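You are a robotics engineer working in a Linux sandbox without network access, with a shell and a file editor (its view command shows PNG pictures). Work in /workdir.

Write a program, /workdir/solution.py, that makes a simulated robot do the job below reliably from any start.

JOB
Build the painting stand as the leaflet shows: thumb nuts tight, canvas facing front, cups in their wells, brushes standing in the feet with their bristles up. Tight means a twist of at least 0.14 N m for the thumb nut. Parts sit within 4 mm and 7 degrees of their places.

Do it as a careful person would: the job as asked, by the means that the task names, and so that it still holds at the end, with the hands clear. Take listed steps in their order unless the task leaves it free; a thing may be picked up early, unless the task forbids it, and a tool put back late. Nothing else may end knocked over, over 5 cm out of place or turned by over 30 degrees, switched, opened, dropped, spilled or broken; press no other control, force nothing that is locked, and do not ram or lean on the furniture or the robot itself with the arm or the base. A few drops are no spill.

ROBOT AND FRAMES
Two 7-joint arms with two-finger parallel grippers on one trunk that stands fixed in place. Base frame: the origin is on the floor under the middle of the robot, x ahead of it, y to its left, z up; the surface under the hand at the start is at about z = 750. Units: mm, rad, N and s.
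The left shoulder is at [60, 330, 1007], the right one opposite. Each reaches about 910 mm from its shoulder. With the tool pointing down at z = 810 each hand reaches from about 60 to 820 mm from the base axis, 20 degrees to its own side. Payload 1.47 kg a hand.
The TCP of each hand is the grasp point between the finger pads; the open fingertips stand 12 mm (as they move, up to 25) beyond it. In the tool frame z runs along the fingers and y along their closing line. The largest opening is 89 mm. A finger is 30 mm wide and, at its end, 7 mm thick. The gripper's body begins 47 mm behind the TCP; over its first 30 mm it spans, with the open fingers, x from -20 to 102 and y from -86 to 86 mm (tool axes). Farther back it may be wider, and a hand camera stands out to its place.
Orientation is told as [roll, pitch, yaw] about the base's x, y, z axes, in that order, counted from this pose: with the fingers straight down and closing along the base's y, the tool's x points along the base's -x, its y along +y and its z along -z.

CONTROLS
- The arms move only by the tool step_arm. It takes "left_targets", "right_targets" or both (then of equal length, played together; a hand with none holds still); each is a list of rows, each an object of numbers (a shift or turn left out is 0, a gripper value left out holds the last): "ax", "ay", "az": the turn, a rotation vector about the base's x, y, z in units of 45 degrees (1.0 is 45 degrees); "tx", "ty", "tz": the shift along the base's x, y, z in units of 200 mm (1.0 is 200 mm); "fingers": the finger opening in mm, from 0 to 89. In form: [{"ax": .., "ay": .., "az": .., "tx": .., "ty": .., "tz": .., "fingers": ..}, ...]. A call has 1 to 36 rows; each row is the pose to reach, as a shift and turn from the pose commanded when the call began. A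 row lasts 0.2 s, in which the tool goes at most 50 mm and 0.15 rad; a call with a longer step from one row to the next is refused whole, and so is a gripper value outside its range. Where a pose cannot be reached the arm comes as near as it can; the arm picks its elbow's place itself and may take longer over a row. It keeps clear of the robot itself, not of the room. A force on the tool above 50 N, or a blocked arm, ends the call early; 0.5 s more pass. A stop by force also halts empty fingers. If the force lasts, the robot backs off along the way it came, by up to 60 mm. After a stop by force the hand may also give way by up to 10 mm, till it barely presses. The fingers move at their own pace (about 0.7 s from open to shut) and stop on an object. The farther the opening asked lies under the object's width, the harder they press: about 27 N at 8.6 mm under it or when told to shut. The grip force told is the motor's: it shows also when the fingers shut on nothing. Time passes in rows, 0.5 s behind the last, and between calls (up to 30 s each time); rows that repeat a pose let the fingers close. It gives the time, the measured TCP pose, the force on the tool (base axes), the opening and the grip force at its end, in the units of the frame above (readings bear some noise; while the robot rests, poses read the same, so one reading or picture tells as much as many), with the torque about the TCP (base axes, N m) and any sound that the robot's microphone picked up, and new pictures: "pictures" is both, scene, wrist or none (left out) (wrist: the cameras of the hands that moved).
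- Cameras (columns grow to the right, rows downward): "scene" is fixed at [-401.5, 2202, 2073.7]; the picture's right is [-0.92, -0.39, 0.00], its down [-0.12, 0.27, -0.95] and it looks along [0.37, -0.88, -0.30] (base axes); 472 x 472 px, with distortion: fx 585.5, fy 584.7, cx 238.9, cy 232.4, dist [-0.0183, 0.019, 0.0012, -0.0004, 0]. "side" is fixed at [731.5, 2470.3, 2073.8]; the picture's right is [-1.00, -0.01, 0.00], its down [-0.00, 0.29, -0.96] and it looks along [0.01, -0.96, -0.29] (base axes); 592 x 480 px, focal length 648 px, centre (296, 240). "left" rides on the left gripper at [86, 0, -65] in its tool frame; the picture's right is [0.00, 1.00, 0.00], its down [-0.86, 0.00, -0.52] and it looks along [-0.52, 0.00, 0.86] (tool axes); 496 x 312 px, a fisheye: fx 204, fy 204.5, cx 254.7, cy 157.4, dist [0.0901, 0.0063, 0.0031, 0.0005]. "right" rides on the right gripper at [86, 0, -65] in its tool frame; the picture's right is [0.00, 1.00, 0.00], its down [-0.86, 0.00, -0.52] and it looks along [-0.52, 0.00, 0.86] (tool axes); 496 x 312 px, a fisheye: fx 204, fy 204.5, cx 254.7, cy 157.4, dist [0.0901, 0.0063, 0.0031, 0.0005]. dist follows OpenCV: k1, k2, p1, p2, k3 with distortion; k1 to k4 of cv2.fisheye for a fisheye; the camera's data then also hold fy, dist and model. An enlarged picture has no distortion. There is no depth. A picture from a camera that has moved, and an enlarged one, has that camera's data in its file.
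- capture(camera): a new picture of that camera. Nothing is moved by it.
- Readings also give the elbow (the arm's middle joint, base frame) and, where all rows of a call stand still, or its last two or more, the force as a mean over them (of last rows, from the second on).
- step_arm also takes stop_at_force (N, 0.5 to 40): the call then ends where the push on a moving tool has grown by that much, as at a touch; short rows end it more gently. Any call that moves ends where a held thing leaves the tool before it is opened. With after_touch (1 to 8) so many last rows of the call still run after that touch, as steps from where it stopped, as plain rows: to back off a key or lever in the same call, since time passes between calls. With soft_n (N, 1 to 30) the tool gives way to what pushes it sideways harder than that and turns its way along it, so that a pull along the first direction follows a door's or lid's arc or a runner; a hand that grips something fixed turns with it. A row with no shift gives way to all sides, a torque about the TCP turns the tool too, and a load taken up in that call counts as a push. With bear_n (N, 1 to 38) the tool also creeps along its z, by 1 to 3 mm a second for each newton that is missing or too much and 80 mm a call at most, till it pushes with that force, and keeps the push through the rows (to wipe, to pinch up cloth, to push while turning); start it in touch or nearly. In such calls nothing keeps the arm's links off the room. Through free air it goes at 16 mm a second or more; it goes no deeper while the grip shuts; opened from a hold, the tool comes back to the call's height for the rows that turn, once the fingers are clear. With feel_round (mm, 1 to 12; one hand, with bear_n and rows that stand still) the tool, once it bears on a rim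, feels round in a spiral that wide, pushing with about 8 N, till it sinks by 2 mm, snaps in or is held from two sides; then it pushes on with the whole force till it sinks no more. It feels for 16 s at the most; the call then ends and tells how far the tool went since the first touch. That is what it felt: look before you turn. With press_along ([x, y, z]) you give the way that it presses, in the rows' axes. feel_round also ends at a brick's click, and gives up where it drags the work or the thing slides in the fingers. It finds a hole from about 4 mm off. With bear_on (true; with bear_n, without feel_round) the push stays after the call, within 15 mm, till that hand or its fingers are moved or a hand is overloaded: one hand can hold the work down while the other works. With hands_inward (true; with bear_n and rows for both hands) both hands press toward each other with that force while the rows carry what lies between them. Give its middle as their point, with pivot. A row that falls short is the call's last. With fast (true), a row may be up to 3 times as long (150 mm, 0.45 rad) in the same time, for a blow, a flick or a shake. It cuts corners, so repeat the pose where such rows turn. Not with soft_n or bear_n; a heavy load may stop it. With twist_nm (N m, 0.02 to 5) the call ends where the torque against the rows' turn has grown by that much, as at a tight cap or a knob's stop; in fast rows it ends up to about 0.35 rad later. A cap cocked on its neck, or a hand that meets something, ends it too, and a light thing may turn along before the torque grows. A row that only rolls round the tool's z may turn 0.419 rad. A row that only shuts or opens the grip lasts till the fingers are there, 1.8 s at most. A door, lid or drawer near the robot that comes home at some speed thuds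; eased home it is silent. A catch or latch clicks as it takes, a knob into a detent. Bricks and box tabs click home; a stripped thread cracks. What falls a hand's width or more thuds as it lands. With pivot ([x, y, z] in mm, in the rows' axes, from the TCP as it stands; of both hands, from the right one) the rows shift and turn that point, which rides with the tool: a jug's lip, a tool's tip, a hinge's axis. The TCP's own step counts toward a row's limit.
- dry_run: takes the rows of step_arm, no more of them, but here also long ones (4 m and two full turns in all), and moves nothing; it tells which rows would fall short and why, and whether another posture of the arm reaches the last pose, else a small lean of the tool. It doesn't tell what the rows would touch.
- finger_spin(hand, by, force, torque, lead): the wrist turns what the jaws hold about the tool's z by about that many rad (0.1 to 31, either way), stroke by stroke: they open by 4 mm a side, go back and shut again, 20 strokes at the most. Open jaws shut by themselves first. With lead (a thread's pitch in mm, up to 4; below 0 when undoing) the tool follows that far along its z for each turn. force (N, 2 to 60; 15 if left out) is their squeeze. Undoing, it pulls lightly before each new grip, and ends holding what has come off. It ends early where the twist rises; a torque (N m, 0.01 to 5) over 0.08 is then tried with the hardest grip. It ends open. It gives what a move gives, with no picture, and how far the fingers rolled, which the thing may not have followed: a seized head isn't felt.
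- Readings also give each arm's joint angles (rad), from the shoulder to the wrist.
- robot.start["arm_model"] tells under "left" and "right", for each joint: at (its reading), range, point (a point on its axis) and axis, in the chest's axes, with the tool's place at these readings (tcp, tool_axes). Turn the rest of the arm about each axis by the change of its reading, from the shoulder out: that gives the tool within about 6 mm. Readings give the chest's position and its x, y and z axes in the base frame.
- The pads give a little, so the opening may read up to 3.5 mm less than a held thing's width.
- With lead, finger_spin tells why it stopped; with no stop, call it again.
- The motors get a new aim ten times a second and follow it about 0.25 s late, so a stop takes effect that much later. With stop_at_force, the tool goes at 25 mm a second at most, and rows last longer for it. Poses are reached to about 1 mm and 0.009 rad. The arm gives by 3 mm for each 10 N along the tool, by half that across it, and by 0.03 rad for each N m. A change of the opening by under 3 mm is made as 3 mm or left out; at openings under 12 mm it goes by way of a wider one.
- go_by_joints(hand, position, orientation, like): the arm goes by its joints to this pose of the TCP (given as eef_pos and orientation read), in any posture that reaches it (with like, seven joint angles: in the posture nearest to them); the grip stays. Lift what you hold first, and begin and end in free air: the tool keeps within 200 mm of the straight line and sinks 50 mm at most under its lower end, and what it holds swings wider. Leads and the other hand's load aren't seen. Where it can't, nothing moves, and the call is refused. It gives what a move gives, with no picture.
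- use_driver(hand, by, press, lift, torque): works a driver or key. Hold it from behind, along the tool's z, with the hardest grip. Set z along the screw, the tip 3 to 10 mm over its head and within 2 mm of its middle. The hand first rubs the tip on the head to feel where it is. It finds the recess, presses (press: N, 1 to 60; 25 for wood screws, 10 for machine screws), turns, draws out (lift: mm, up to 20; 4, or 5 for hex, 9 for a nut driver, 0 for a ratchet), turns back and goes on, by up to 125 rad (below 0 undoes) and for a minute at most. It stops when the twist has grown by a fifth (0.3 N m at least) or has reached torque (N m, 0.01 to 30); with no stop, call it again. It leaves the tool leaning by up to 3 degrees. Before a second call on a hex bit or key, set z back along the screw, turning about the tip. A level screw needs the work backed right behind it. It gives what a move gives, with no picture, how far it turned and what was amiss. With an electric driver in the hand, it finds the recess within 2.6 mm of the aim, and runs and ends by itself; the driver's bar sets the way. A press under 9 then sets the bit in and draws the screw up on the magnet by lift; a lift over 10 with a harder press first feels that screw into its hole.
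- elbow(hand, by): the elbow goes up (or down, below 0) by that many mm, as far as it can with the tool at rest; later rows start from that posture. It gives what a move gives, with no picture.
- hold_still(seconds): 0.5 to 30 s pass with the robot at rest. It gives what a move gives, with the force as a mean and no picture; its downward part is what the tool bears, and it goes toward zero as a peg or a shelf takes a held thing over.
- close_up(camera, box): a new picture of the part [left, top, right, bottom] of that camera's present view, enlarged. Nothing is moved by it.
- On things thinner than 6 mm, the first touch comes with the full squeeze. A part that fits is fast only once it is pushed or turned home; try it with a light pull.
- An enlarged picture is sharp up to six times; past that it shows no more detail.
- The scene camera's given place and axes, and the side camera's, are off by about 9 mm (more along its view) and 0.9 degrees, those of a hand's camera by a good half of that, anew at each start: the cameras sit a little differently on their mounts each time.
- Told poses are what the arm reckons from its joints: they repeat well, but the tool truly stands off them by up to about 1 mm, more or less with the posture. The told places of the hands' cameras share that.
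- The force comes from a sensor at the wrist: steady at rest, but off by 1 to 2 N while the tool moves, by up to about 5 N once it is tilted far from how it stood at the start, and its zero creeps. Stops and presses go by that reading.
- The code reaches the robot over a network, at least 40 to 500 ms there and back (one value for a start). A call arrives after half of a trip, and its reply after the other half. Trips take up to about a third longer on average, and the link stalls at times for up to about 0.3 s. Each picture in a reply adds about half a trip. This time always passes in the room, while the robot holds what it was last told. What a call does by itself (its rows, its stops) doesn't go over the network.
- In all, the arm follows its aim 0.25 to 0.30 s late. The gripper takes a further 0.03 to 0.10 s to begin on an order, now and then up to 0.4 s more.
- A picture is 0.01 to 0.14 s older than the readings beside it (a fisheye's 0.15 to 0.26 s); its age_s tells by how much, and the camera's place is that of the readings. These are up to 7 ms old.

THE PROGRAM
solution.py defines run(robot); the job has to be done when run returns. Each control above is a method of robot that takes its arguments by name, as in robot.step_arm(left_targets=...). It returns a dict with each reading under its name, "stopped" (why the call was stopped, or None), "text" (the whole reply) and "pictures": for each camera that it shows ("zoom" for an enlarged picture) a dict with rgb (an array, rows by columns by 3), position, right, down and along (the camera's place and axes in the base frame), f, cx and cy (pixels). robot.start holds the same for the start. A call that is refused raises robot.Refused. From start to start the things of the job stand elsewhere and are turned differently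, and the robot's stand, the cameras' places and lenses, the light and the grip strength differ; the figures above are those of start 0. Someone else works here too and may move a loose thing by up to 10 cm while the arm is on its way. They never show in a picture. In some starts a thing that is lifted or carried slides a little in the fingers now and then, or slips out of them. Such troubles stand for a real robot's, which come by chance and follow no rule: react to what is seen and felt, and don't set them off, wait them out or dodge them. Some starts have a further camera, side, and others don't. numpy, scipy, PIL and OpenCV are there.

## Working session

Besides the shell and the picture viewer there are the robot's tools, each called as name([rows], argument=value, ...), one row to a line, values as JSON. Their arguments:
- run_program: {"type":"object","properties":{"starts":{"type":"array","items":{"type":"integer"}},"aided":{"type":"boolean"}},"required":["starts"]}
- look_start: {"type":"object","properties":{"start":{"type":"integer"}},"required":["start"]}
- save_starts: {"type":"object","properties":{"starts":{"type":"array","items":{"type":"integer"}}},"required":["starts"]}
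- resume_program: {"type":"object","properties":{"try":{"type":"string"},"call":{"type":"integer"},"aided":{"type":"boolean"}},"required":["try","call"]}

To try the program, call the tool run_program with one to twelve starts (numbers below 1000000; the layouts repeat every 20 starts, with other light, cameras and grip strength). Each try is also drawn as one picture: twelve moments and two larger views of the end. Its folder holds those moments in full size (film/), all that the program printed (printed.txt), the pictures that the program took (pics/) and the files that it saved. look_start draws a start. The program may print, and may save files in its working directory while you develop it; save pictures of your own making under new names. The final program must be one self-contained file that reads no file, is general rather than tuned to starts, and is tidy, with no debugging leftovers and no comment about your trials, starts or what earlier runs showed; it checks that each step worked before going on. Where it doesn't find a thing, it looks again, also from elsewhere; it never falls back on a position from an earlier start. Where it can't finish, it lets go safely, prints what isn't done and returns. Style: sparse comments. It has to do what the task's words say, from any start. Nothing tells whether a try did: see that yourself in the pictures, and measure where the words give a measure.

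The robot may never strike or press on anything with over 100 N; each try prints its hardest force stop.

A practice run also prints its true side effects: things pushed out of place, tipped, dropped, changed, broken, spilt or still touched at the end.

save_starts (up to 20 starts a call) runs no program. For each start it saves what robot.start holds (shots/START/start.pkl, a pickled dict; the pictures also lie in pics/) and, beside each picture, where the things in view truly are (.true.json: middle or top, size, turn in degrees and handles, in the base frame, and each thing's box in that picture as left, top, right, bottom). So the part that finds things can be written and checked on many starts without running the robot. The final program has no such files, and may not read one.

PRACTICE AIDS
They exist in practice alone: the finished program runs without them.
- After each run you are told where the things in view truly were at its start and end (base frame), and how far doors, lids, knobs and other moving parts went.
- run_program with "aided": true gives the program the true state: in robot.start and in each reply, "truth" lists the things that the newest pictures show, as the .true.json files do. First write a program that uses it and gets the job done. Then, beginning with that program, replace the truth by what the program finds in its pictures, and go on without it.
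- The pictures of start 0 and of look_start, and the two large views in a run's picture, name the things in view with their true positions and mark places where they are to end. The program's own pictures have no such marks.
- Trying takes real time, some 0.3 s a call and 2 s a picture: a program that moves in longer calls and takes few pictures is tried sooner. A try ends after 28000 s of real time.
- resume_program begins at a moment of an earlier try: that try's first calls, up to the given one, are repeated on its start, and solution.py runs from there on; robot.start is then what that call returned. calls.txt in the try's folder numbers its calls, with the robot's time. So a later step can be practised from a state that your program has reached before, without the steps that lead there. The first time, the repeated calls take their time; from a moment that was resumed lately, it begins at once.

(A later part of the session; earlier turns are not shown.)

run_program(starts=[1,2,4,5,7,12,13,14,15,16,17,19])

```text
start 1: the program ran to its end; ended at 1600 s after 1139 calls; force stops 0; side effects: none; picture: runs/017_start1/film.png
truly, at the start (base frame, mm): upright post middle [642.0, 259.0, 775.0], turned -86.0 degrees; canvas ledge middle [492.0, 265.0, 769.0], turned -90.0 degrees; canvas clamp middle [574.0, -280.0, 769.0], turned -90.0 degrees; head rail middle [396.0, 232.0, 768.0], turned -81.0 degrees; oil dipper cup middle [605.0, -404.0, 776.0], turned 49.0 degrees; middle mast middle [561.0, 260.0, 773.0], turned 0.0 degrees; cross foot middle [726.0, -385.0, 763.0], turned -162.0 degrees; height block middle [367.0, -392.0, 770.0], turned 22.0 degrees; short detail brush middle [638.0, -30.0, 772.0], turned 180.0 degrees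; thick washer middle [420.0, -205.0, 771.0], turned -90.0 degrees; cross foot middle [460.0, -289.0, 775.0], turned 0.0 degrees; upright post middle [602.0, 259.0, 775.0], turned -86.0 degrees; height block middle [488.0, -402.0, 777.0], turned 21.0 degrees; thick washer middle [420.0, -260.0, 771.0], turned -90.0 degrees; small landscape canvas middle [638.0, -280.0, 812.0], turned -90.0 degrees; oil dipper cup middle [550.0, -399.0, 776.0], turned 130.0 degrees
truly, at the end (base frame, mm): upright post middle [525.0, -96.0, 879.0], turned -1.0 degrees; canvas ledge middle [519.0, -31.0, 831.0], turned -90.0 degrees; canvas clamp middle [512.0, -31.0, 932.0], turned -90.0 degrees; head rail middle [525.0, -31.0, 974.0], turned -89.0 degrees; oil dipper cup middle [518.0, 72.0, 844.0], turned 91.0 degrees; middle mast middle [525.0, -31.0, 888.0], turned -89.0 degrees; cross foot middle [525.0, -131.0, 775.0], turned -90.0 degrees; height block middle [525.0, -97.0, 809.0], turned -90.0 degrees; short detail brush middle [461.0, -130.0, 832.0], turned 61.0 degrees; thick washer middle [525.0, 34.0, 982.0], turned -53.0 degrees; cross foot middle [524.0, 69.0, 775.0], turned -90.0 degrees; upright post middle [524.0, 35.0, 879.0], turned -90.0 degrees; height block middle [524.0, 35.0, 809.0], turned 0.0 degrees; thick washer middle [526.0, -97.0, 982.0], turned -158.0 degrees; small landscape canvas middle [508.0, -31.0, 880.0], turned -90.0 degrees; oil dipper cup middle [519.0, -133.0, 844.0], turned -9.0 degrees
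The stand is built.

start 2: the program ran to its end; ended at 1620 s after 1105 calls; force stops 0; side effects: none; picture: runs/017_start2/film.png
truly, at the start (base frame, mm): upright post middle [692.0, 309.0, 775.0], turned -90.0 degrees; canvas ledge middle [542.0, 315.0, 769.0], turned -90.0 degrees; canvas clamp middle [624.0, -230.0, 769.0], turned -90.0 degrees; head rail middle [431.0, 222.0, 765.0], turned 78.0 degrees; oil dipper cup middle [670.0, -365.0, 776.0], turned -90.0 degrees; middle mast middle [611.0, 310.0, 773.0], turned 0.0 degrees; cross foot middle [763.0, -362.0, 763.0], turned 26.0 degrees; height block middle [414.0, -324.0, 765.0], turned 52.0 degrees; short detail brush middle [688.0, 20.0, 772.0], turned 180.0 degrees; thick washer middle [470.0, -155.0, 771.0], turned -90.0 degrees; cross foot middle [519.0, -230.0, 775.0], turned 0.0 degrees; upright post middle [652.0, 309.0, 775.0], turned -90.0 degrees; height block middle [531.0, -383.0, 777.0], turned -75.0 degrees; thick washer middle [470.0, -210.0, 771.0], turned -90.0 degrees; small landscape canvas middle [688.0, -230.0, 812.0], turned -90.0 degrees; oil dipper cup middle [613.0, -345.0, 776.0], turned 79.0 degrees
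truly, at the end (base frame, mm): upright post middle [575.0, -46.0, 879.0], turned -2.0 degrees; canvas ledge middle [569.0, 20.0, 831.0], turned -90.0 degrees; canvas clamp middle [562.0, 20.0, 932.0], turned -90.0 degrees; head rail middle [575.0, 19.0, 974.0], turned -89.0 degrees; oil dipper cup middle [568.0, -82.0, 844.0], turned 78.0 degrees; middle mast middle [575.0, 20.0, 888.0], turned -90.0 degrees; cross foot middle [575.0, -80.0, 775.0], turned -90.0 degrees; height block middle [575.0, 86.0, 809.0], turned -1.0 degrees; short detail brush middle [511.0, -80.0, 832.0], turned 135.0 degrees; thick washer middle [575.0, 85.0, 982.0], turned -62.0 degrees; cross foot middle [575.0, 120.0, 775.0], turned -90.0 degrees; upright post middle [575.0, 85.0, 879.0], turned -91.0 degrees; height block middle [575.0, -46.0, 809.0], turned -90.0 degrees; thick washer middle [575.0, -47.0, 982.0], turned -159.0 degrees; small landscape canvas middle [558.0, 20.0, 880.0], turned -90.0 degrees; oil dipper cup middle [569.0, 121.0, 844.0], turned 39.0 degrees
left brush: the left brush does not sit in its place
right brush: the right brush does not sit in its place
The stand is built.

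start 4: the program ran to its end; ended at 1662 s after 1152 calls; force stops 0; side effects: none; picture: runs/017_start4/film.png
truly, at the start (base frame, mm): upright post middle [592.0, 209.0, 775.0], turned -78.0 degrees; canvas ledge middle [442.0, 215.0, 769.0], turned -90.0 degrees; canvas clamp middle [530.0, -532.0, 765.0], turned 177.0 degrees; head rail middle [350.0, 232.0, 768.0], turned 106.0 degrees; oil dipper cup middle [570.0, -465.0, 776.0], turned -90.0 degrees; middle mast middle [511.0, 210.0, 773.0], turned 0.0 degrees; cross foot middle [467.0, -330.0, 775.0], turned 0.0 degrees; height block middle [395.0, -499.0, 777.0], turned -125.0 degrees; short detail brush middle [588.0, -80.0, 772.0], turned 180.0 degrees; thick washer middle [370.0, -255.0, 771.0], turned -90.0 degrees; cross foot middle [419.0, -330.0, 775.0], turned 0.0 degrees; upright post middle [552.0, 209.0, 775.0], turned -78.0 degrees; height block middle [345.0, -444.0, 777.0], turned -179.0 degrees; thick washer middle [370.0, -310.0, 771.0], turned -90.0 degrees; small landscape canvas middle [588.0, -330.0, 812.0], turned -90.0 degrees; oil dipper cup middle [500.0, -465.0, 776.0], turned -90.0 degrees
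truly, at the end (base frame, mm): upright post middle [475.0, -146.0, 879.0], turned -2.0 degrees; canvas ledge middle [469.0, -81.0, 831.0], turned -90.0 degrees; canvas clamp middle [462.0, -80.0, 932.0], turned -90.0 degrees; head rail middle [475.0, -79.0, 974.0], turned 90.0 degrees; oil dipper cup middle [468.0, -183.0, 844.0], turned 122.0 degrees; middle mast middle [474.0, -80.0, 888.0], turned -90.0 degrees; cross foot middle [474.0, 20.0, 775.0], turned -90.0 degrees; height block middle [475.0, -14.0, 809.0], turned 89.0 degrees; short detail brush middle [411.0, -181.0, 832.0], turned 76.0 degrees; thick washer middle [475.0, -14.0, 982.0], turned -62.0 degrees; cross foot middle [475.0, -181.0, 775.0], turned -90.0 degrees; upright post middle [475.0, -14.0, 879.0], turned -91.0 degrees; height block middle [474.0, -146.0, 809.0], turned -180.0 degrees; thick washer middle [475.0, -146.0, 982.0], turned -79.0 degrees; small landscape canvas middle [458.0, -81.0, 880.0], turned -90.0 degrees; oil dipper cup middle [468.0, 21.0, 844.0], turned -75.0 degrees
ledge: the ledge is not where it was
The stand is built.

start 5: the program ran to its end; ended at 1179 s after 859 calls; force stops 0; side effects: none; picture: runs/017_start5/film.png
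truly, at the start (base frame, mm): upright post middle [642.0, 209.0, 775.0], turned -107.0 degrees; canvas ledge middle [492.0, 215.0, 769.0], turned -90.0 degrees; canvas clamp middle [674.0, -530.0, 767.0], turned -15.0 degrees; head rail middle [357.0, 45.0, 756.0], turned -83.0 degrees; oil dipper cup middle [636.0, -452.0, 776.0], turned 88.0 degrees; middle mast middle [561.0, 210.0, 773.0], turned 0.0 degrees; cross foot middle [735.0, -371.0, 763.0], turned 119.0 degrees; height block middle [494.0, -505.0, 777.0], turned -149.0 degrees; short detail brush middle [638.0, -80.0, 772.0], turned 180.0 degrees; thick washer middle [420.0, -255.0, 771.0], turned -90.0 degrees; cross foot middle [360.0, -193.0, 763.0], turned 9.0 degrees; upright post middle [602.0, 209.0, 775.0], turned -107.0 degrees; height block middle [590.0, -386.0, 777.0], turned 174.0 degrees; thick washer middle [420.0, -310.0, 771.0], turned -90.0 degrees; small landscape canvas middle [638.0, -330.0, 812.0], turned -90.0 degrees; oil dipper cup middle [550.0, -465.0, 776.0], turned -90.0 degrees
truly, at the end (base frame, mm): upright post middle [684.0, 97.0, 762.0], turned 180.0 degrees; canvas ledge middle [492.0, 215.0, 769.0], turned -90.0 degrees; canvas clamp middle [674.0, -530.0, 767.0], turned -15.0 degrees; head rail middle [357.0, 45.0, 756.0], turned -83.0 degrees; oil dipper cup middle [636.0, -452.0, 776.0], turned 88.0 degrees; middle mast middle [561.0, 210.0, 773.0], turned 0.0 degrees; cross foot middle [524.0, -181.0, 775.0], turned -90.0 degrees; height block middle [526.0, -14.0, 809.0], turned 178.0 degrees; short detail brush middle [459.0, -178.0, 832.0], turned 74.0 degrees; thick washer middle [526.0, -15.0, 970.0], turned -112.0 degrees; cross foot middle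 [526.0, 20.0, 775.0], turned -91.0 degrees; upright post middle [525.0, -14.0, 879.0], turned -91.0 degrees; height block middle [590.0, -386.0, 777.0], turned 174.0 degrees; thick washer middle [420.0, -310.0, 771.0], turned -90.0 degrees; small landscape canvas middle [638.0, -330.0, 812.0], turned -90.0 degrees; oil dipper cup middle [550.0, -465.0, 776.0], turned -90.0 degrees
left foot: the left foot does not sit in its place
right post: the left arm was stopped on its way
right post: the post can not be gripped where it lies
right post: the post can not be gripped where it lies
right post: the post can not be gripped where it lies
left washer: the left washer does not sit in its place
left washer: the left washer does not sit in its place
left washer: step_arm was refused: row 1 steps farther than a row can; nothing moved
left washer: the left washer does not sit in its place
left brush: the left brush does not sit in its place
right brush: the right brush does not sit in its place
Not done: right post, right block, ledge, canvas, clamp, rail, mast, left washer, right washer, right nut, left cup, right cup.

start 7: the program ran to its end; ended at 1619 s after 1133 calls; force stops 0; side effects: none; picture: runs/017_start7/film.png
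truly, at the start (base frame, mm): upright post middle [592.0, 259.0, 775.0], turned -93.0 degrees; canvas ledge middle [442.0, 265.0, 769.0], turned -90.0 degrees; canvas clamp middle [524.0, -280.0, 769.0], turned -90.0 degrees; head rail middle [315.0, 195.0, 763.0], turned -108.0 degrees; oil dipper cup middle [570.0, -415.0, 776.0], turned -90.0 degrees; middle mast middle [511.0, 260.0, 773.0], turned 0.0 degrees; cross foot middle [467.0, -280.0, 775.0], turned 0.0 degrees; height block middle [432.0, -439.0, 777.0], turned 36.0 degrees; short detail brush middle [588.0, -30.0, 772.0], turned 180.0 degrees; thick washer middle [370.0, -205.0, 771.0], turned -90.0 degrees; cross foot middle [305.0, -257.0, 763.0], turned -171.0 degrees; upright post middle [552.0, 259.0, 775.0], turned -93.0 degrees; height block middle [307.0, -430.0, 765.0], turned -60.0 degrees; thick washer middle [370.0, -260.0, 771.0], turned -90.0 degrees; small landscape canvas middle [588.0, -280.0, 812.0], turned -90.0 degrees; oil dipper cup middle [500.0, -415.0, 776.0], turned -90.0 degrees
truly, at the end (base frame, mm): upright post middle [475.0, -97.0, 879.0], turned -2.0 degrees; canvas ledge middle [469.0, -30.0, 831.0], turned -90.0 degrees; canvas clamp middle [462.0, -31.0, 932.0], turned -90.0 degrees; head rail middle [475.0, -30.0, 974.0], turned -89.0 degrees; oil dipper cup middle [468.0, -132.0, 844.0], turned 120.0 degrees; middle mast middle [474.0, -30.0, 888.0], turned -90.0 degrees; cross foot middle [475.0, -130.0, 775.0], turned -90.0 degrees; height block middle [475.0, -97.0, 809.0], turned 0.0 degrees; short detail brush middle [408.0, -130.0, 832.0], turned 32.0 degrees; thick washer middle [475.0, 36.0, 982.0], turned -82.0 degrees; cross foot middle [475.0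, 70.0, 775.0], turned -90.0 degrees; upright post middle [475.0, 36.0, 879.0], turned -91.0 degrees; height block middle [475.0, 36.0, 809.0], turned -91.0 degrees; thick washer middle [475.0, -96.0, 982.0], turned -75.0 degrees; small landscape canvas middle [457.0, -30.0, 880.0], turned -90.0 degrees; oil dipper cup middle [469.0, 72.0, 844.0], turned -36.0 degrees
right brush: the right brush does not sit in its place
The stand is built.

start 12: the program ran to its end; ended at 1064 s after 738 calls; force stops 0; side effects: none; picture: runs/017_start12/film.png
truly, at the start (base frame, mm): upright post middle [642.0, 259.0, 775.0], turned -88.0 degrees; canvas ledge middle [492.0, 265.0, 769.0], turned -90.0 degrees; canvas clamp middle [574.0, -280.0, 769.0], turned -90.0 degrees; head rail middle [376.0, 202.0, 766.0], turned 55.0 degrees; oil dipper cup middle [620.0, -415.0, 776.0], turned -90.0 degrees; middle mast middle [561.0, 260.0, 773.0], turned 0.0 degrees; cross foot middle [517.0, -280.0, 775.0], turned 0.0 degrees; height block middle [684.0, -331.0, 765.0], turned 105.0 degrees; short detail brush middle [638.0, -30.0, 772.0], turned 180.0 degrees; thick washer middle [420.0, -205.0, 771.0], turned -90.0 degrees; cross foot middle [469.0, -280.0, 775.0], turned 0.0 degrees; upright post middle [602.0, 259.0, 775.0], turned -88.0 degrees; height block middle [352.0, -402.0, 766.0], turned 68.0 degrees; thick washer middle [420.0, -260.0, 771.0], turned -90.0 degrees; small landscape canvas middle [638.0, -280.0, 812.0], turned -90.0 degrees; oil dipper cup middle [550.0, -415.0, 776.0], turned -90.0 degrees
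truly, at the end (base frame, mm): upright post middle [690.0, 207.0, 756.0], turned -58.0 degrees; canvas ledge middle [492.0, 265.0, 769.0], turned -90.0 degrees; canvas clamp middle [574.0, -280.0, 769.0], turned -90.0 degrees; head rail middle [376.0, 202.0, 766.0], turned 55.0 degrees; oil dipper cup middle [620.0, -415.0, 776.0], turned -90.0 degrees; middle mast middle [561.0, 260.0, 773.0], turned 0.0 degrees; cross foot middle [526.0, 69.0, 775.0], turned -90.0 degrees; height block middle [684.0, -331.0, 765.0], turned 105.0 degrees; short detail brush middle [459.0, -132.0, 832.0], turned 75.0 degrees; thick washer middle [526.0, 36.0, 970.0], turned -158.0 degrees; cross foot middle [524.0, -131.0, 775.0], turned -91.0 degrees; upright post middle [526.0, 36.0, 879.0], turned -92.0 degrees; height block middle [526.0, 36.0, 809.0], turned 178.0 degrees; thick washer middle [420.0, -260.0, 771.0], turned -90.0 degrees; small landscape canvas middle [638.0, -280.0, 812.0], turned -90.0 degrees; oil dipper cup middle [550.0, -415.0, 776.0], turned -90.0 degrees
right post: the left arm was stopped on its way
right post: the post can not be gripped where it lies
right post: the post can not be gripped where it lies
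right post: the post can not be gripped where it lies
left washer: the left washer does not sit in its place
left washer: the left washer does not sit in its place
left washer: the left washer does not sit in its place
left washer: the left washer does not sit in its place
right brush: the right brush does not sit in its place
Not done: right post, right block, ledge, canvas, clamp, rail, mast, left washer, right washer, right nut, left cup, right cup.

start 13: the program ran to its end; ended at 2206 s after 1222 calls; force stops 0; side effects: none; picture: runs/017_start13/film.png
truly, at the start (base frame, mm): upright post middle [642.0, 309.0, 775.0], turned -88.0 degrees; canvas ledge middle [492.0, 315.0, 769.0], turned -90.0 degrees; canvas clamp middle [574.0, -230.0, 769.0], turned -90.0 degrees; head rail middle [399.0, 312.0, 768.0], turned -104.0 degrees; oil dipper cup middle [620.0, -365.0, 776.0], turned -90.0 degrees; middle mast middle [561.0, 310.0, 773.0], turned 0.0 degrees; cross foot middle [614.0, -472.0, 759.0], turned 84.0 degrees; height block middle [370.0, -289.0, 765.0], turned 14.0 degrees; short detail brush middle [638.0, 20.0, 772.0], turned 180.0 degrees; thick washer middle [420.0, -155.0, 771.0], turned -90.0 degrees; cross foot middle [469.0, -230.0, 775.0], turned 0.0 degrees; upright post middle [602.0, 309.0, 775.0], turned -88.0 degrees; height block middle [453.0, -377.0, 777.0], turned -38.0 degrees; thick washer middle [420.0, -210.0, 771.0], turned -90.0 degrees; small landscape canvas middle [638.0, -230.0, 812.0], turned -90.0 degrees; oil dipper cup middle [550.0, -365.0, 776.0], turned -90.0 degrees
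truly, at the end (base frame, mm): upright post middle [525.0, -46.0, 879.0], turned -1.0 degrees; canvas ledge middle [520.0, 20.0, 831.0], turned -90.0 degrees; canvas clamp middle [513.0, 20.0, 932.0], turned -90.0 degrees; head rail middle [527.0, 20.0, 974.0], turned -90.0 degrees; oil dipper cup middle [519.0, -81.0, 844.0], turned 105.0 degrees; middle mast middle [526.0, 20.0, 888.0], turned -90.0 degrees; cross foot middle [525.0, -80.0, 775.0], turned -91.0 degrees; height block middle [525.0, -46.0, 809.0], turned -91.0 degrees; short detail brush middle [461.0, -78.0, 832.0], turned 119.0 degrees; thick washer middle [526.0, 86.0, 982.0], turned -82.0 degrees; cross foot middle [525.0, 120.0, 775.0], turned -90.0 degrees; upright post middle [525.0, 86.0, 879.0], turned -90.0 degrees; height block middle [526.0, 86.0, 809.0], turned 179.0 degrees; thick washer middle [526.0, -46.0, 982.0], turned -72.0 degrees; small landscape canvas middle [509.0, 21.0, 880.0], turned -90.0 degrees; oil dipper cup middle [520.0, 122.0, 844.0], turned -122.0 degrees
right foot: the foot is not between the fingers
clamp: the clamp is not between the fingers
right brush: the right brush does not sit in its place
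right brush: the right brush does not sit in its place
The stand is built.

start 14: the program ran to its end; ended at 2170 s after 1233 calls; force stops 0; side effects: none; picture: runs/017_start14/film.png
truly, at the start (base frame, mm): upright post middle [642.0, 259.0, 775.0], turned -93.0 degrees; canvas ledge middle [492.0, 265.0, 769.0], turned -90.0 degrees; canvas clamp middle [574.0, -280.0, 769.0], turned -90.0 degrees; head rail middle [420.0, 235.0, 768.0], turned -90.0 degrees; oil dipper cup middle [620.0, -415.0, 776.0], turned -90.0 degrees; middle mast middle [561.0, 260.0, 773.0], turned 0.0 degrees; cross foot middle [517.0, -280.0, 775.0], turned 0.0 degrees; height block middle [356.0, -349.0, 765.0], turned -85.0 degrees; short detail brush middle [638.0, -30.0, 772.0], turned 180.0 degrees; thick washer middle [420.0, -205.0, 771.0], turned -90.0 degrees; cross foot middle [336.0, -214.0, 759.0], turned 148.0 degrees; upright post middle [602.0, 259.0, 775.0], turned -93.0 degrees; height block middle [363.0, -457.0, 765.0], turned -122.0 degrees; thick washer middle [420.0, -260.0, 771.0], turned -90.0 degrees; small landscape canvas middle [638.0, -280.0, 812.0], turned -90.0 degrees; oil dipper cup middle [550.0, -415.0, 776.0], turned -90.0 degrees
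truly, at the end (base frame, mm): upright post middle [525.0, -96.0, 879.0], turned -2.0 degrees; canvas ledge middle [519.0, -30.0, 831.0], turned -90.0 degrees; canvas clamp middle [512.0, -30.0, 932.0], turned -90.0 degrees; head rail middle [525.0, -30.0, 974.0], turned -90.0 degrees; oil dipper cup middle [518.0, -133.0, 844.0], turned 105.0 degrees; middle mast middle [525.0, -30.0, 888.0], turned -90.0 degrees; cross foot middle [526.0, 69.0, 775.0], turned -90.0 degrees; height block middle [525.0, 36.0, 809.0], turned -91.0 degrees; short detail brush middle [462.0, -129.0, 832.0], turned 20.0 degrees; thick washer middle [526.0, 36.0, 982.0], turned -59.0 degrees; cross foot middle [524.0, -130.0, 775.0], turned -90.0 degrees; upright post middle [525.0, 35.0, 879.0], turned -92.0 degrees; height block middle [525.0, -96.0, 809.0], turned -90.0 degrees; thick washer middle [525.0, -96.0, 982.0], turned 28.0 degrees; small landscape canvas middle [508.0, -30.0, 880.0], turned -90.0 degrees; oil dipper cup middle [519.0, 72.0, 844.0], turned -47.0 degrees
right brush: the right brush does not sit in its place
right brush: the right brush does not sit in its place
The stand is built.

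start 15: the program ran to its end; ended at 1807 s after 1246 calls; force stops 0; side effects: none; picture: runs/017_start15/film.png
truly, at the start (base frame, mm): upright post middle [642.0, 359.0, 775.0], turned -85.0 degrees; canvas ledge middle [492.0, 365.0, 769.0], turned -90.0 degrees; canvas clamp middle [574.0, -180.0, 769.0], turned -90.0 degrees; head rail middle [382.0, 249.0, 766.0], turned -117.0 degrees; oil dipper cup middle [620.0, -315.0, 776.0], turned -90.0 degrees; middle mast middle [561.0, 360.0, 773.0], turned 0.0 degrees; cross foot middle [517.0, -180.0, 775.0], turned 0.0 degrees; height block middle [485.0, -310.0, 777.0], turned -157.0 degrees; short detail brush middle [638.0, 70.0, 772.0], turned 180.0 degrees; thick washer middle [420.0, -105.0, 771.0], turned -90.0 degrees; cross foot middle [469.0, -180.0, 775.0], turned 0.0 degrees; upright post middle [602.0, 359.0, 775.0], turned -85.0 degrees; height block middle [379.0, -355.0, 773.0], turned -54.0 degrees; thick washer middle [420.0, -160.0, 771.0], turned -90.0 degrees; small landscape canvas middle [638.0, -180.0, 812.0], turned -90.0 degrees; oil dipper cup middle [550.0, -315.0, 776.0], turned -90.0 degrees
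truly, at the end (base frame, mm): upright post middle [525.0, 4.0, 879.0], turned -2.0 degrees; canvas ledge middle [520.0, 70.0, 831.0], turned -90.0 degrees; canvas clamp middle [513.0, 70.0, 932.0], turned -90.0 degrees; head rail middle [526.0, 71.0, 974.0], turned -90.0 degrees; oil dipper cup middle [519.0, -32.0, 844.0], turned 93.0 degrees; middle mast middle [525.0, 70.0, 888.0], turned 90.0 degrees; cross foot middle [525.0, -30.0, 775.0], turned -91.0 degrees; height block middle [525.0, 136.0, 809.0], turned 179.0 degrees; short detail brush middle [462.0, -29.0, 832.0], turned 89.0 degrees; thick washer middle [525.0, 136.0, 982.0], turned -34.0 degrees; cross foot middle [525.0, 170.0, 775.0], turned -90.0 degrees; upright post middle [525.0, 136.0, 879.0], turned -91.0 degrees; height block middle [525.0, 4.0, 809.0], turned 180.0 degrees; thick washer middle [526.0, 4.0, 982.0], turned -60.0 degrees; small landscape canvas middle [508.0, 70.0, 880.0], turned -90.0 degrees; oil dipper cup middle [519.0, 172.0, 844.0], turned -123.0 degrees
mast: the left arm was stopped on its way
right brush: the right brush does not sit in its place
right brush: the right brush does not sit in its place
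right brush: the right brush does not sit in its place
right brush: the right brush does not sit in its place
Not done: right brush.

start 16: the program ran to its end; ended at 1759 s after 1074 calls; force stops 0; side effects: none; picture: runs/017_start16/film.png
truly, at the start (base frame, mm): upright post middle [742.0, 259.0, 775.0], turned -87.0 degrees; canvas ledge middle [592.0, 265.0, 769.0], turned -90.0 degrees; canvas clamp middle [674.0, -280.0, 769.0], turned -90.0 degrees; head rail middle [520.0, 235.0, 768.0], turned -90.0 degrees; oil dipper cup middle [720.0, -415.0, 776.0], turned -90.0 degrees; middle mast middle [661.0, 260.0, 773.0], turned 0.0 degrees; cross foot middle [617.0, -280.0, 775.0], turned 0.0 degrees; height block middle [585.0, -420.0, 777.0], turned -90.0 degrees; short detail brush middle [738.0, -30.0, 772.0], turned 180.0 degrees; thick washer middle [520.0, -205.0, 771.0], turned -90.0 degrees; cross foot middle [569.0, -280.0, 775.0], turned 0.0 degrees; upright post middle [702.0, 259.0, 775.0], turned -87.0 degrees; height block middle [472.0, -393.0, 771.0], turned 7.0 degrees; thick washer middle [520.0, -260.0, 771.0], turned -90.0 degrees; small landscape canvas middle [738.0, -280.0, 812.0], turned -90.0 degrees; oil dipper cup middle [637.0, -435.0, 776.0], turned -125.0 degrees
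truly, at the end (base frame, mm): upright post middle [625.0, -96.0, 879.0], turned -2.0 degrees; canvas ledge middle [619.0, -30.0, 831.0], turned -90.0 degrees; canvas clamp middle [612.0, -30.0, 932.0], turned -90.0 degrees; head rail middle [625.0, -30.0, 974.0], turned 90.0 degrees; oil dipper cup middle [619.0, -132.0, 844.0], turned 64.0 degrees; middle mast middle [625.0, -30.0, 888.0], turned -90.0 degrees; cross foot middle [625.0, -130.0, 775.0], turned -90.0 degrees; height block middle [625.0, -96.0, 809.0], turned 90.0 degrees; short detail brush middle [561.0, -130.0, 832.0], turned 60.0 degrees; thick washer middle [625.0, 36.0, 982.0], turned -70.0 degrees; cross foot middle [625.0, 70.0, 775.0], turned -90.0 degrees; upright post middle [625.0, 36.0, 879.0], turned -91.0 degrees; height block middle [624.0, 36.0, 809.0], turned 179.0 degrees; thick washer middle [625.0, -96.0, 982.0], turned -6.0 degrees; small landscape canvas middle [608.0, -30.0, 880.0], turned -90.0 degrees; oil dipper cup middle [619.0, 72.0, 844.0], turned 173.0 degrees
The stand is built.

start 17: the program ran to its end; ended at 1807 s after 1099 calls; force stops 0; side effects: none; picture: runs/017_start17/film.png
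truly, at the start (base frame, mm): upright post middle [642.0, 209.0, 775.0], turned -90.0 degrees; canvas ledge middle [492.0, 215.0, 769.0], turned -90.0 degrees; canvas clamp middle [623.0, -546.0, 764.0], turned 14.0 degrees; head rail middle [420.0, 185.0, 768.0], turned -90.0 degrees; oil dipper cup middle [637.0, -447.0, 776.0], turned 138.0 degrees; middle mast middle [561.0, 210.0, 773.0], turned 0.0 degrees; cross foot middle [517.0, -330.0, 775.0], turned 0.0 degrees; height block middle [453.0, -486.0, 777.0], turned 30.0 degrees; short detail brush middle [638.0, -80.0, 772.0], turned 180.0 degrees; thick washer middle [420.0, -255.0, 771.0], turned -90.0 degrees; cross foot middle [469.0, -330.0, 775.0], turned 0.0 degrees; upright post middle [602.0, 209.0, 775.0], turned -90.0 degrees; height block middle [364.0, -456.0, 765.0], turned 127.0 degrees; thick washer middle [420.0, -310.0, 771.0], turned -90.0 degrees; small landscape canvas middle [638.0, -330.0, 812.0], turned -90.0 degrees; oil dipper cup middle [550.0, -465.0, 776.0], turned -90.0 degrees
truly, at the end (base frame, mm): upright post middle [525.0, -146.0, 879.0], turned -1.0 degrees; canvas ledge middle [519.0, -80.0, 831.0], turned -90.0 degrees; canvas clamp middle [512.0, -80.0, 932.0], turned -90.0 degrees; head rail middle [526.0, -81.0, 974.0], turned -90.0 degrees; oil dipper cup middle [519.0, -182.0, 844.0], turned -31.0 degrees; middle mast middle [525.0, -80.0, 888.0], turned -90.0 degrees; cross foot middle [525.0, 19.0, 775.0], turned -90.0 degrees; height block middle [525.0, -146.0, 809.0], turned -90.0 degrees; short detail brush middle [462.0, -180.0, 832.0], turned 60.0 degrees; thick washer middle [524.0, -15.0, 982.0], turned -55.0 degrees; cross foot middle [525.0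, -180.0, 775.0], turned -90.0 degrees; upright post middle [525.0, -15.0, 879.0], turned -92.0 degrees; height block middle [525.0, -14.0, 809.0], turned 90.0 degrees; thick washer middle [525.0, -147.0, 982.0], turned 37.0 degrees; small landscape canvas middle [508.0, -80.0, 880.0], turned -90.0 degrees; oil dipper cup middle [519.0, 21.0, 844.0], turned -41.0 degrees
rail: the rail is not between the fingers
left nut: the nut is not between the fingers
The stand is built.

start 19: the program ran to its end; ended at 1950 s after 1362 calls; force stops 0; side effects: none; picture: runs/017_start19/film.png
truly, at the start (base frame, mm): upright post middle [592.0, 209.0, 775.0], turned -106.0 degrees; canvas ledge middle [442.0, 215.0, 769.0], turned -90.0 degrees; canvas clamp middle [524.0, -330.0, 769.0], turned -90.0 degrees; head rail middle [312.0, 199.0, 756.0], turned -90.0 degrees; oil dipper cup middle [570.0, -465.0, 776.0], turned -90.0 degrees; middle mast middle [511.0, 210.0, 773.0], turned 0.0 degrees; cross foot middle [467.0, -330.0, 775.0], turned 0.0 degrees; height block middle [625.0, -440.0, 772.0], turned 123.0 degrees; short detail brush middle [588.0, -80.0, 772.0], turned 180.0 degrees; thick washer middle [370.0, -255.0, 771.0], turned -90.0 degrees; cross foot middle [419.0, -330.0, 775.0], turned 0.0 degrees; upright post middle [552.0, 209.0, 775.0], turned -106.0 degrees; height block middle [316.0, -359.0, 770.0], turned -17.0 degrees; thick washer middle [370.0, -310.0, 771.0], turned -90.0 degrees; small landscape canvas middle [588.0, -330.0, 812.0], turned -90.0 degrees; oil dipper cup middle [500.0, -465.0, 776.0], turned -90.0 degrees
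truly, at the end (base frame, mm): upright post middle [474.0, -146.0, 879.0], turned -3.0 degrees; canvas ledge middle [470.0, -80.0, 831.0], turned -90.0 degrees; canvas clamp middle [463.0, -80.0, 932.0], turned -90.0 degrees; head rail middle [475.0, -80.0, 974.0], turned -90.0 degrees; oil dipper cup middle [468.0, -182.0, 844.0], turned 122.0 degrees; middle mast middle [475.0, -80.0, 888.0], turned -90.0 degrees; cross foot middle [476.0, 20.0, 775.0], turned -90.0 degrees; height block middle [474.0, -146.0, 809.0], turned 179.0 degrees; short detail brush middle [410.0, -179.0, 832.0], turned 60.0 degrees; thick washer middle [476.0, -15.0, 982.0], turned -147.0 degrees; cross foot middle [474.0, -180.0, 775.0], turned -90.0 degrees; upright post middle [475.0, -14.0, 879.0], turned -91.0 degrees; height block middle [476.0, -14.0, 809.0], turned 179.0 degrees; thick washer middle [475.0, -146.0, 982.0], turned -77.0 degrees; small landscape canvas middle [459.0, -80.0, 880.0], turned -90.0 degrees; oil dipper cup middle [470.0, 22.0, 844.0], turned -32.0 degrees
ledge: the ledge is not between the fingers
right brush: the right brush does not sit in its place
right brush: the brush is not where it was
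right brush: no loose brush is to be found
right brush: no loose brush is to be found
Not done: right brush.
```

```bash
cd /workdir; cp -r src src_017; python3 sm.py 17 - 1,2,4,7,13
```

```text
017_start1:
 #103 left foot: inspect inspect R m m d0.5 ok
 #157 right foot: R m m d19.2 w14.5 d11.6 w7.5 d-0.2 after[-0.3 -0.8 -0.2|-32 3 -1]0.93
 #211 left post: L m m m m d0.0 after[0.1 -0.3 0.2|6 -1 4]0.68
 #261 right post: L m m m d0.3 ok
 #305 left block: L m m m m d0.3 ok
 #357 right block: R m m m m d-0.5 ok
 #409 ledge: L m m m m d0.6 after[1.7 -0.3 -0.3|-3 -5 9]0.96
 #470 canvas: R m m d0.1 ok
 #511 clamp: R m m m m d42.9 w43.1 d42.7 m m m d-0.4 ok
 #607 rail: R m m m m d-0.2 ok
 #665 mast: L m m m d-3.5~ ok
 #711 left washer: inspect L m m d-0.4~ ok
 #760 right washer: R m m m m d0.1~ ok
 #810 left nut: inspect L m m m d0.4 spun(None 3.40 39.00 7, -0.68, -1.0]) spun(None 1.29 38.40 8, -1.33, -1.26]) spun(the twist at the wrist rose to the torque asked for 0.98 38.) ok
 #865 right nut: R m m m.65 d0.8 spun(None 2.44 40.60 97, -1.13, -1.0]) spun(None 0.33 40.30 [-0.82, -1.24, -0.77]) spun(the twist at the wrist rose to the torque asked for -0.16 38) ok
 #910 left cup: inspect inspect R take0.69 m.58 m.69 m.69 d0.3 ok
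 #966 right cup: R take0.65 m m m d0.5 ok
 #1012 left brush: L m m m m d-0.1 after[-0.3 -0.1 2.9|1 1 -0]0.90 after[-0.6 -0.7 1.4|7 2 0]0.86
 #1077 right brush: R m m m m d0.1 after[-0.1 -0.1 4.3|-4 3 0]0.66 after[0.0 -0.8 1.1|-10 -2 -1]0.75
  end #1138 1598s cpu199
017_start2:
 #94 left foot: R m m d0.0 after[-0.2 -0.6 0.1|-45 -1 -1]0.77
 #134 right foot: R m m m d-0.2 after[-0.0 -0.6 -0.0|-32 -1 3]0.87
 #184 left post: L m.58 m d0.1 after[-0.0 -0.1 0.3|-1 0 -2]0.67
 #222 right post: L m m m d0.3 ok
 #266 left block: L <#280 REFUSED go_by_joints it found no way there; nothing moved {'position': [556.92, -46.14, 1153.16], 'orientation> <#283 REFUSED go_by_joints it found no way there; nothing moved {'position': [575.32, 100.0, 1042.96], 'orientation'> m m d0.2 ok
 #310 right block: R m m d-0.3 ok
 #349 ledge: L m m m m d0.1 after[-1.4 -0.1 0.2|0 -7 -4]0.97
 #408 canvas: R m m.67 d-0.2 ok
 #451 clamp: R m m m d-1.1 ok
 #501 rail: R <#515 REFUSED go_by_joints it found no way there; nothing moved {'position': [485.24, 13.91, 1178.29], 'orientation'> m m m m d0.5 ok
 #561 mast: L m m m d67.7 w63.6 d-0.1 ok
 #612 left washer: L m m d-0.1~ ok
 #652 right washer: R m m m d-0.1~ ok
 #696 left nut: inspect L m m m d0.4 spun(None 2.61 41.20 , -0.3]) spun(None 1.61 40.50 0.1, 0.1]) spun(the twist at the wrist rose to the torque asked for 1.61 40.) ok
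 #748 right nut: R m m m d0.5 spun(None 3.60 41.20 0, -0.5, -0.2]) spun(None 2.29 40.90 -0.3, 0.1, 0.0]) spun(the twist at the wrist rose to the torque asked for 2.30 40.) after[0.7 0.4 1.3|-13 -21 -75]0.83
 #793 left cup: L take0.71 m m m m d1.4 ok
 #847 right cup: R take0.71 m m m m d0.3 ok
 #899 left brush: L m m.72 m m d-0.1 after[0.1 -0.5 3.6|2 1 -0]0.83 after[-0.1 -0.7 2.9|-2 -2 1]0.87 <#963 left brush the left brush does not sit in its place> inspect ok
 #978 right brush: R m m d0.5 after[0.4 0.0 6.0|2 -0 0]0.73 after[0.5 1.4 4.5|5 3 -0]0.93 <#1026 right brush the right brush does not sit in its place> inspect after[0.4 -0.1 4.3|11 1 -0]0.84 R take0.67 m.68 m.61 m.55 m.58 d0.1 after[0.5 0.2 4.6|-0 0 -0]0.66 after[0.4 0.1 2.2|0 -0 -0]0.84
  end #1104 1617s cpu177
017_start4:
 #91 left foot: R m m d31.7 w29.1 d19.5 w19.6 d19.9 m m m m d19.8 w17.5 d11.7 w7.7 d-0.1 ok
 #200 right foot: R m m m m d19.5 w13.8 d11.3 w5.8 d-0.0 ok
 #271 left post: inspect L m m m d0.4 after[0.5 -0.5 1.2|-3 2 12]0.70
 #320 right post: L m m m d0.2 ok
 #365 left block: R m m m d0.0 after[1.1 0.1 0.2|4 6 -8]0.95
 #409 right block: R m m m m d-0.1 ok
 #460 ledge: R take0.17 <#467 ledge the ledge is not where it was> search R m m m m d0.1 ok
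 #546 canvas: R m m m m d-0.0 ok
 #605 clamp: R m m m m d-0.6 ok
 #664 rail: R m m m m d-0.2 ok
 #722 mast: L m m.72 m d0.2 ok
 #767 left washer: L m m m d0.3~ ok
 #812 right washer: R m m m m d0.9~ ok
 #865 left nut: R m m m d0.7 spun(None 3.56 38.50 .48, 0.87]) spun(None 1.17 38.50 7, 0.39]) spun(the twist at the wrist rose to the torque asked for 0.88 38.) after[0.3 -0.1 1.2|3 -3 96]0.93
 #911 right nut: L m m m d0.7 spun(None 3.18 40.80 .57, 0.54]) spun(None 0.89 40.50 68, 0.39]) spun(the twist at the wrist rose to the torque asked for 1.18 38.) after[-0.1 -1.1 0.1|7 -23 -1824]0.93
 #956 left cup: R take0.67 m.56 m.72 m.69 d1.0 ok
 #1002 right cup: R take0.65 m m.70 m.70 m.66 d0.5 ok
 #1055 left brush: L m m d-0.1 after[-0.1 -0.1 2.1|-2 5 -0]0.78
 #1095 right brush: R m m m d0.1 after[0.0 -0.5 4.3|5 -1 0]0.71 after[0.3 -1.1 1.8|6 2 -0]0.54
  end #1151 1659s cpu190
017_start7:
 #90 left foot: L m m m m d0.6 ok
 #148 right foot: R m m m m d0.2 ok
 #205 left post: inspect L m m d24.1 w19.8 d0.1 after[0.6 -2.1 1.1|23 4 26]0.79
 #253 right post: L m m m d24.1 w20.1 d0.1 ok
 #303 left block: L m m m d-0.1 ok
 #349 right block: R m m d-0.4 after[1.1 -0.7 0.1|-3 -3 -13]0.96
 #387 ledge: L m m m m d1.0 ok
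 #445 canvas: R m m d0.1 ok
 #486 clamp: R m m m d-0.9 ok
 #536 rail: R m m m m d0.8 ok
 #594 mast: L m m m m d-0.3 after[1.1 0.2 0.6|-3 -4 -25]0.74
 #646 left washer: L m m m m d-0.1~ ok
 #696 right washer: L m m m d0.1~ ok
 #740 left nut: R m m m d0.7 spun(None 3.21 39.10 0.22, 0.11, 0.76]) spun(None 0.81 38.40 : [0.26, -0.45, 0.82]) spun(the twist at the wrist rose to the torque asked for 0.11 38.) ok
 #787 right nut: L <#801 REFUSED go_by_joints it found no way there; nothing moved {'position': [620.73, 64.24, 1087.99], 'orientation'> m m m m d0.7 spun(None 4.86 39.10 , 0.07, 0.8]) spun(None 3.55 38.40 .62, 0.59, 0.74]) spun(the twist at the wrist rose to the torque asked for 3.64 38.) ok
 #845 left cup: R take0.69 m m.62 m.71 m.72 d4.0 w0.2 d0.3 ok
 #904 right cup: R take0.69 m m.71 m.70 d0.5 ok
 #950 left brush: L m m m d0.2 after[0.3 0.0 2.5|-2 2 0]0.86
 #996 right brush: R <#1012 REFUSED go_by_joints it found no way there; nothing moved {'position': [580.49, -158.38, 1067.15], 'orientatio> m m m d0.0 after[0.4 -0.4 5.2|2 3 0]0.78 after[0.2 -0.3 3.1|-0 -1 -0]0.82 <#1059 right brush the right brush does not sit in its place> inspect after[0.3 -0.5 3.1|0 -0 -17]0.71 L m m m m d0.0 after[-2.8 0.9 4.6|-12 -48 -0]0.73 after[-2.8 0.4 1.8|-3 -50 1]0.60
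  end #1132 1616s cpu193
017_start13:
 #93 left foot: inspect L m m m m d11.0 w7.6 d1.0 ok
 #162 right foot: R-DETOUR <#174 right foot the foot is not between the fingers> search R-DETOUR m set R m m d19.8 w16.6 d0.3 ok
 #261 left post: L m m d0.2 after[0.2 -0.3 0.3|-5 -1 20]0.70
 #298 right post: L m m m d0.2 ok
 #342 left block: R m m m d-0.2 after[2.0 -0.1 0.2|6 -19 2]0.96
 #386 right block: R m m m d-0.1 ok
 #431 ledge: L m m m m d0.0 ok
 #490 canvas: R m m d0.0 ok
 #531 clamp: R <#544 clamp the clamp is not between the fingers> search R m m m d-0.3 ok
 #608 rail: R m m m d0.1 ok
 #656 mast: L m m m d-0.1 ok
 #702 left washer: L m m m d0.2~ ok
 #746 right washer: L m m d0.3~ ok
 #783 left nut: L m m m m d0.9 spun(None 3.46 38.40 0.3, -2.1]) spun(None 1.75 38.40 2, -1.9]) spun(the twist at the wrist rose to the torque asked for 2.86 38.) ok
 #836 right nut: R m m d0.2 spun(None 2.66 38.40 , 0.3, -2.1]) spun(None 0.27 38.40 , -1.9]) spun(the twist at the wrist rose to the torque asked for 0.37 38.) after[0.3 0.2 1.3|-7 -25 42]0.84
 #875 left cup: L m m m d0.6~ ok
 #922 right cup: R take0.73 m m m m d4.5 w1.2 d0.6 ok
 #979 left brush: L m m m m d0.0 after[0.0 0.5 3.6|-4 -1 -0]0.85 after[-0.1 0.5 1.1|5 1 0]0.90
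 #1040 right brush: R m m d0.4 after[0.6 0.2 5.5|1 2 3]0.83 after[0.5 1.7 3.9|4 2 -0]0.92 <#1090 right brush the right brush does not sit in its place> inspect L m m m.71 m.64 d-2.5~ after[0.1 -0.2 5.9|-2 1 -3]0.73 after[0.1 2.4 4.8|6 2 0]0.90 <#1154 right brush the right brush does not sit in its place> inspect R take0.49 m m m m d0.5 after[0.2 0.3 5.4|-4 3 0]0.80 after[-0.1 1.1 2.3|-4 2 -0]0.79
  end #1221 2203s cpu211
```

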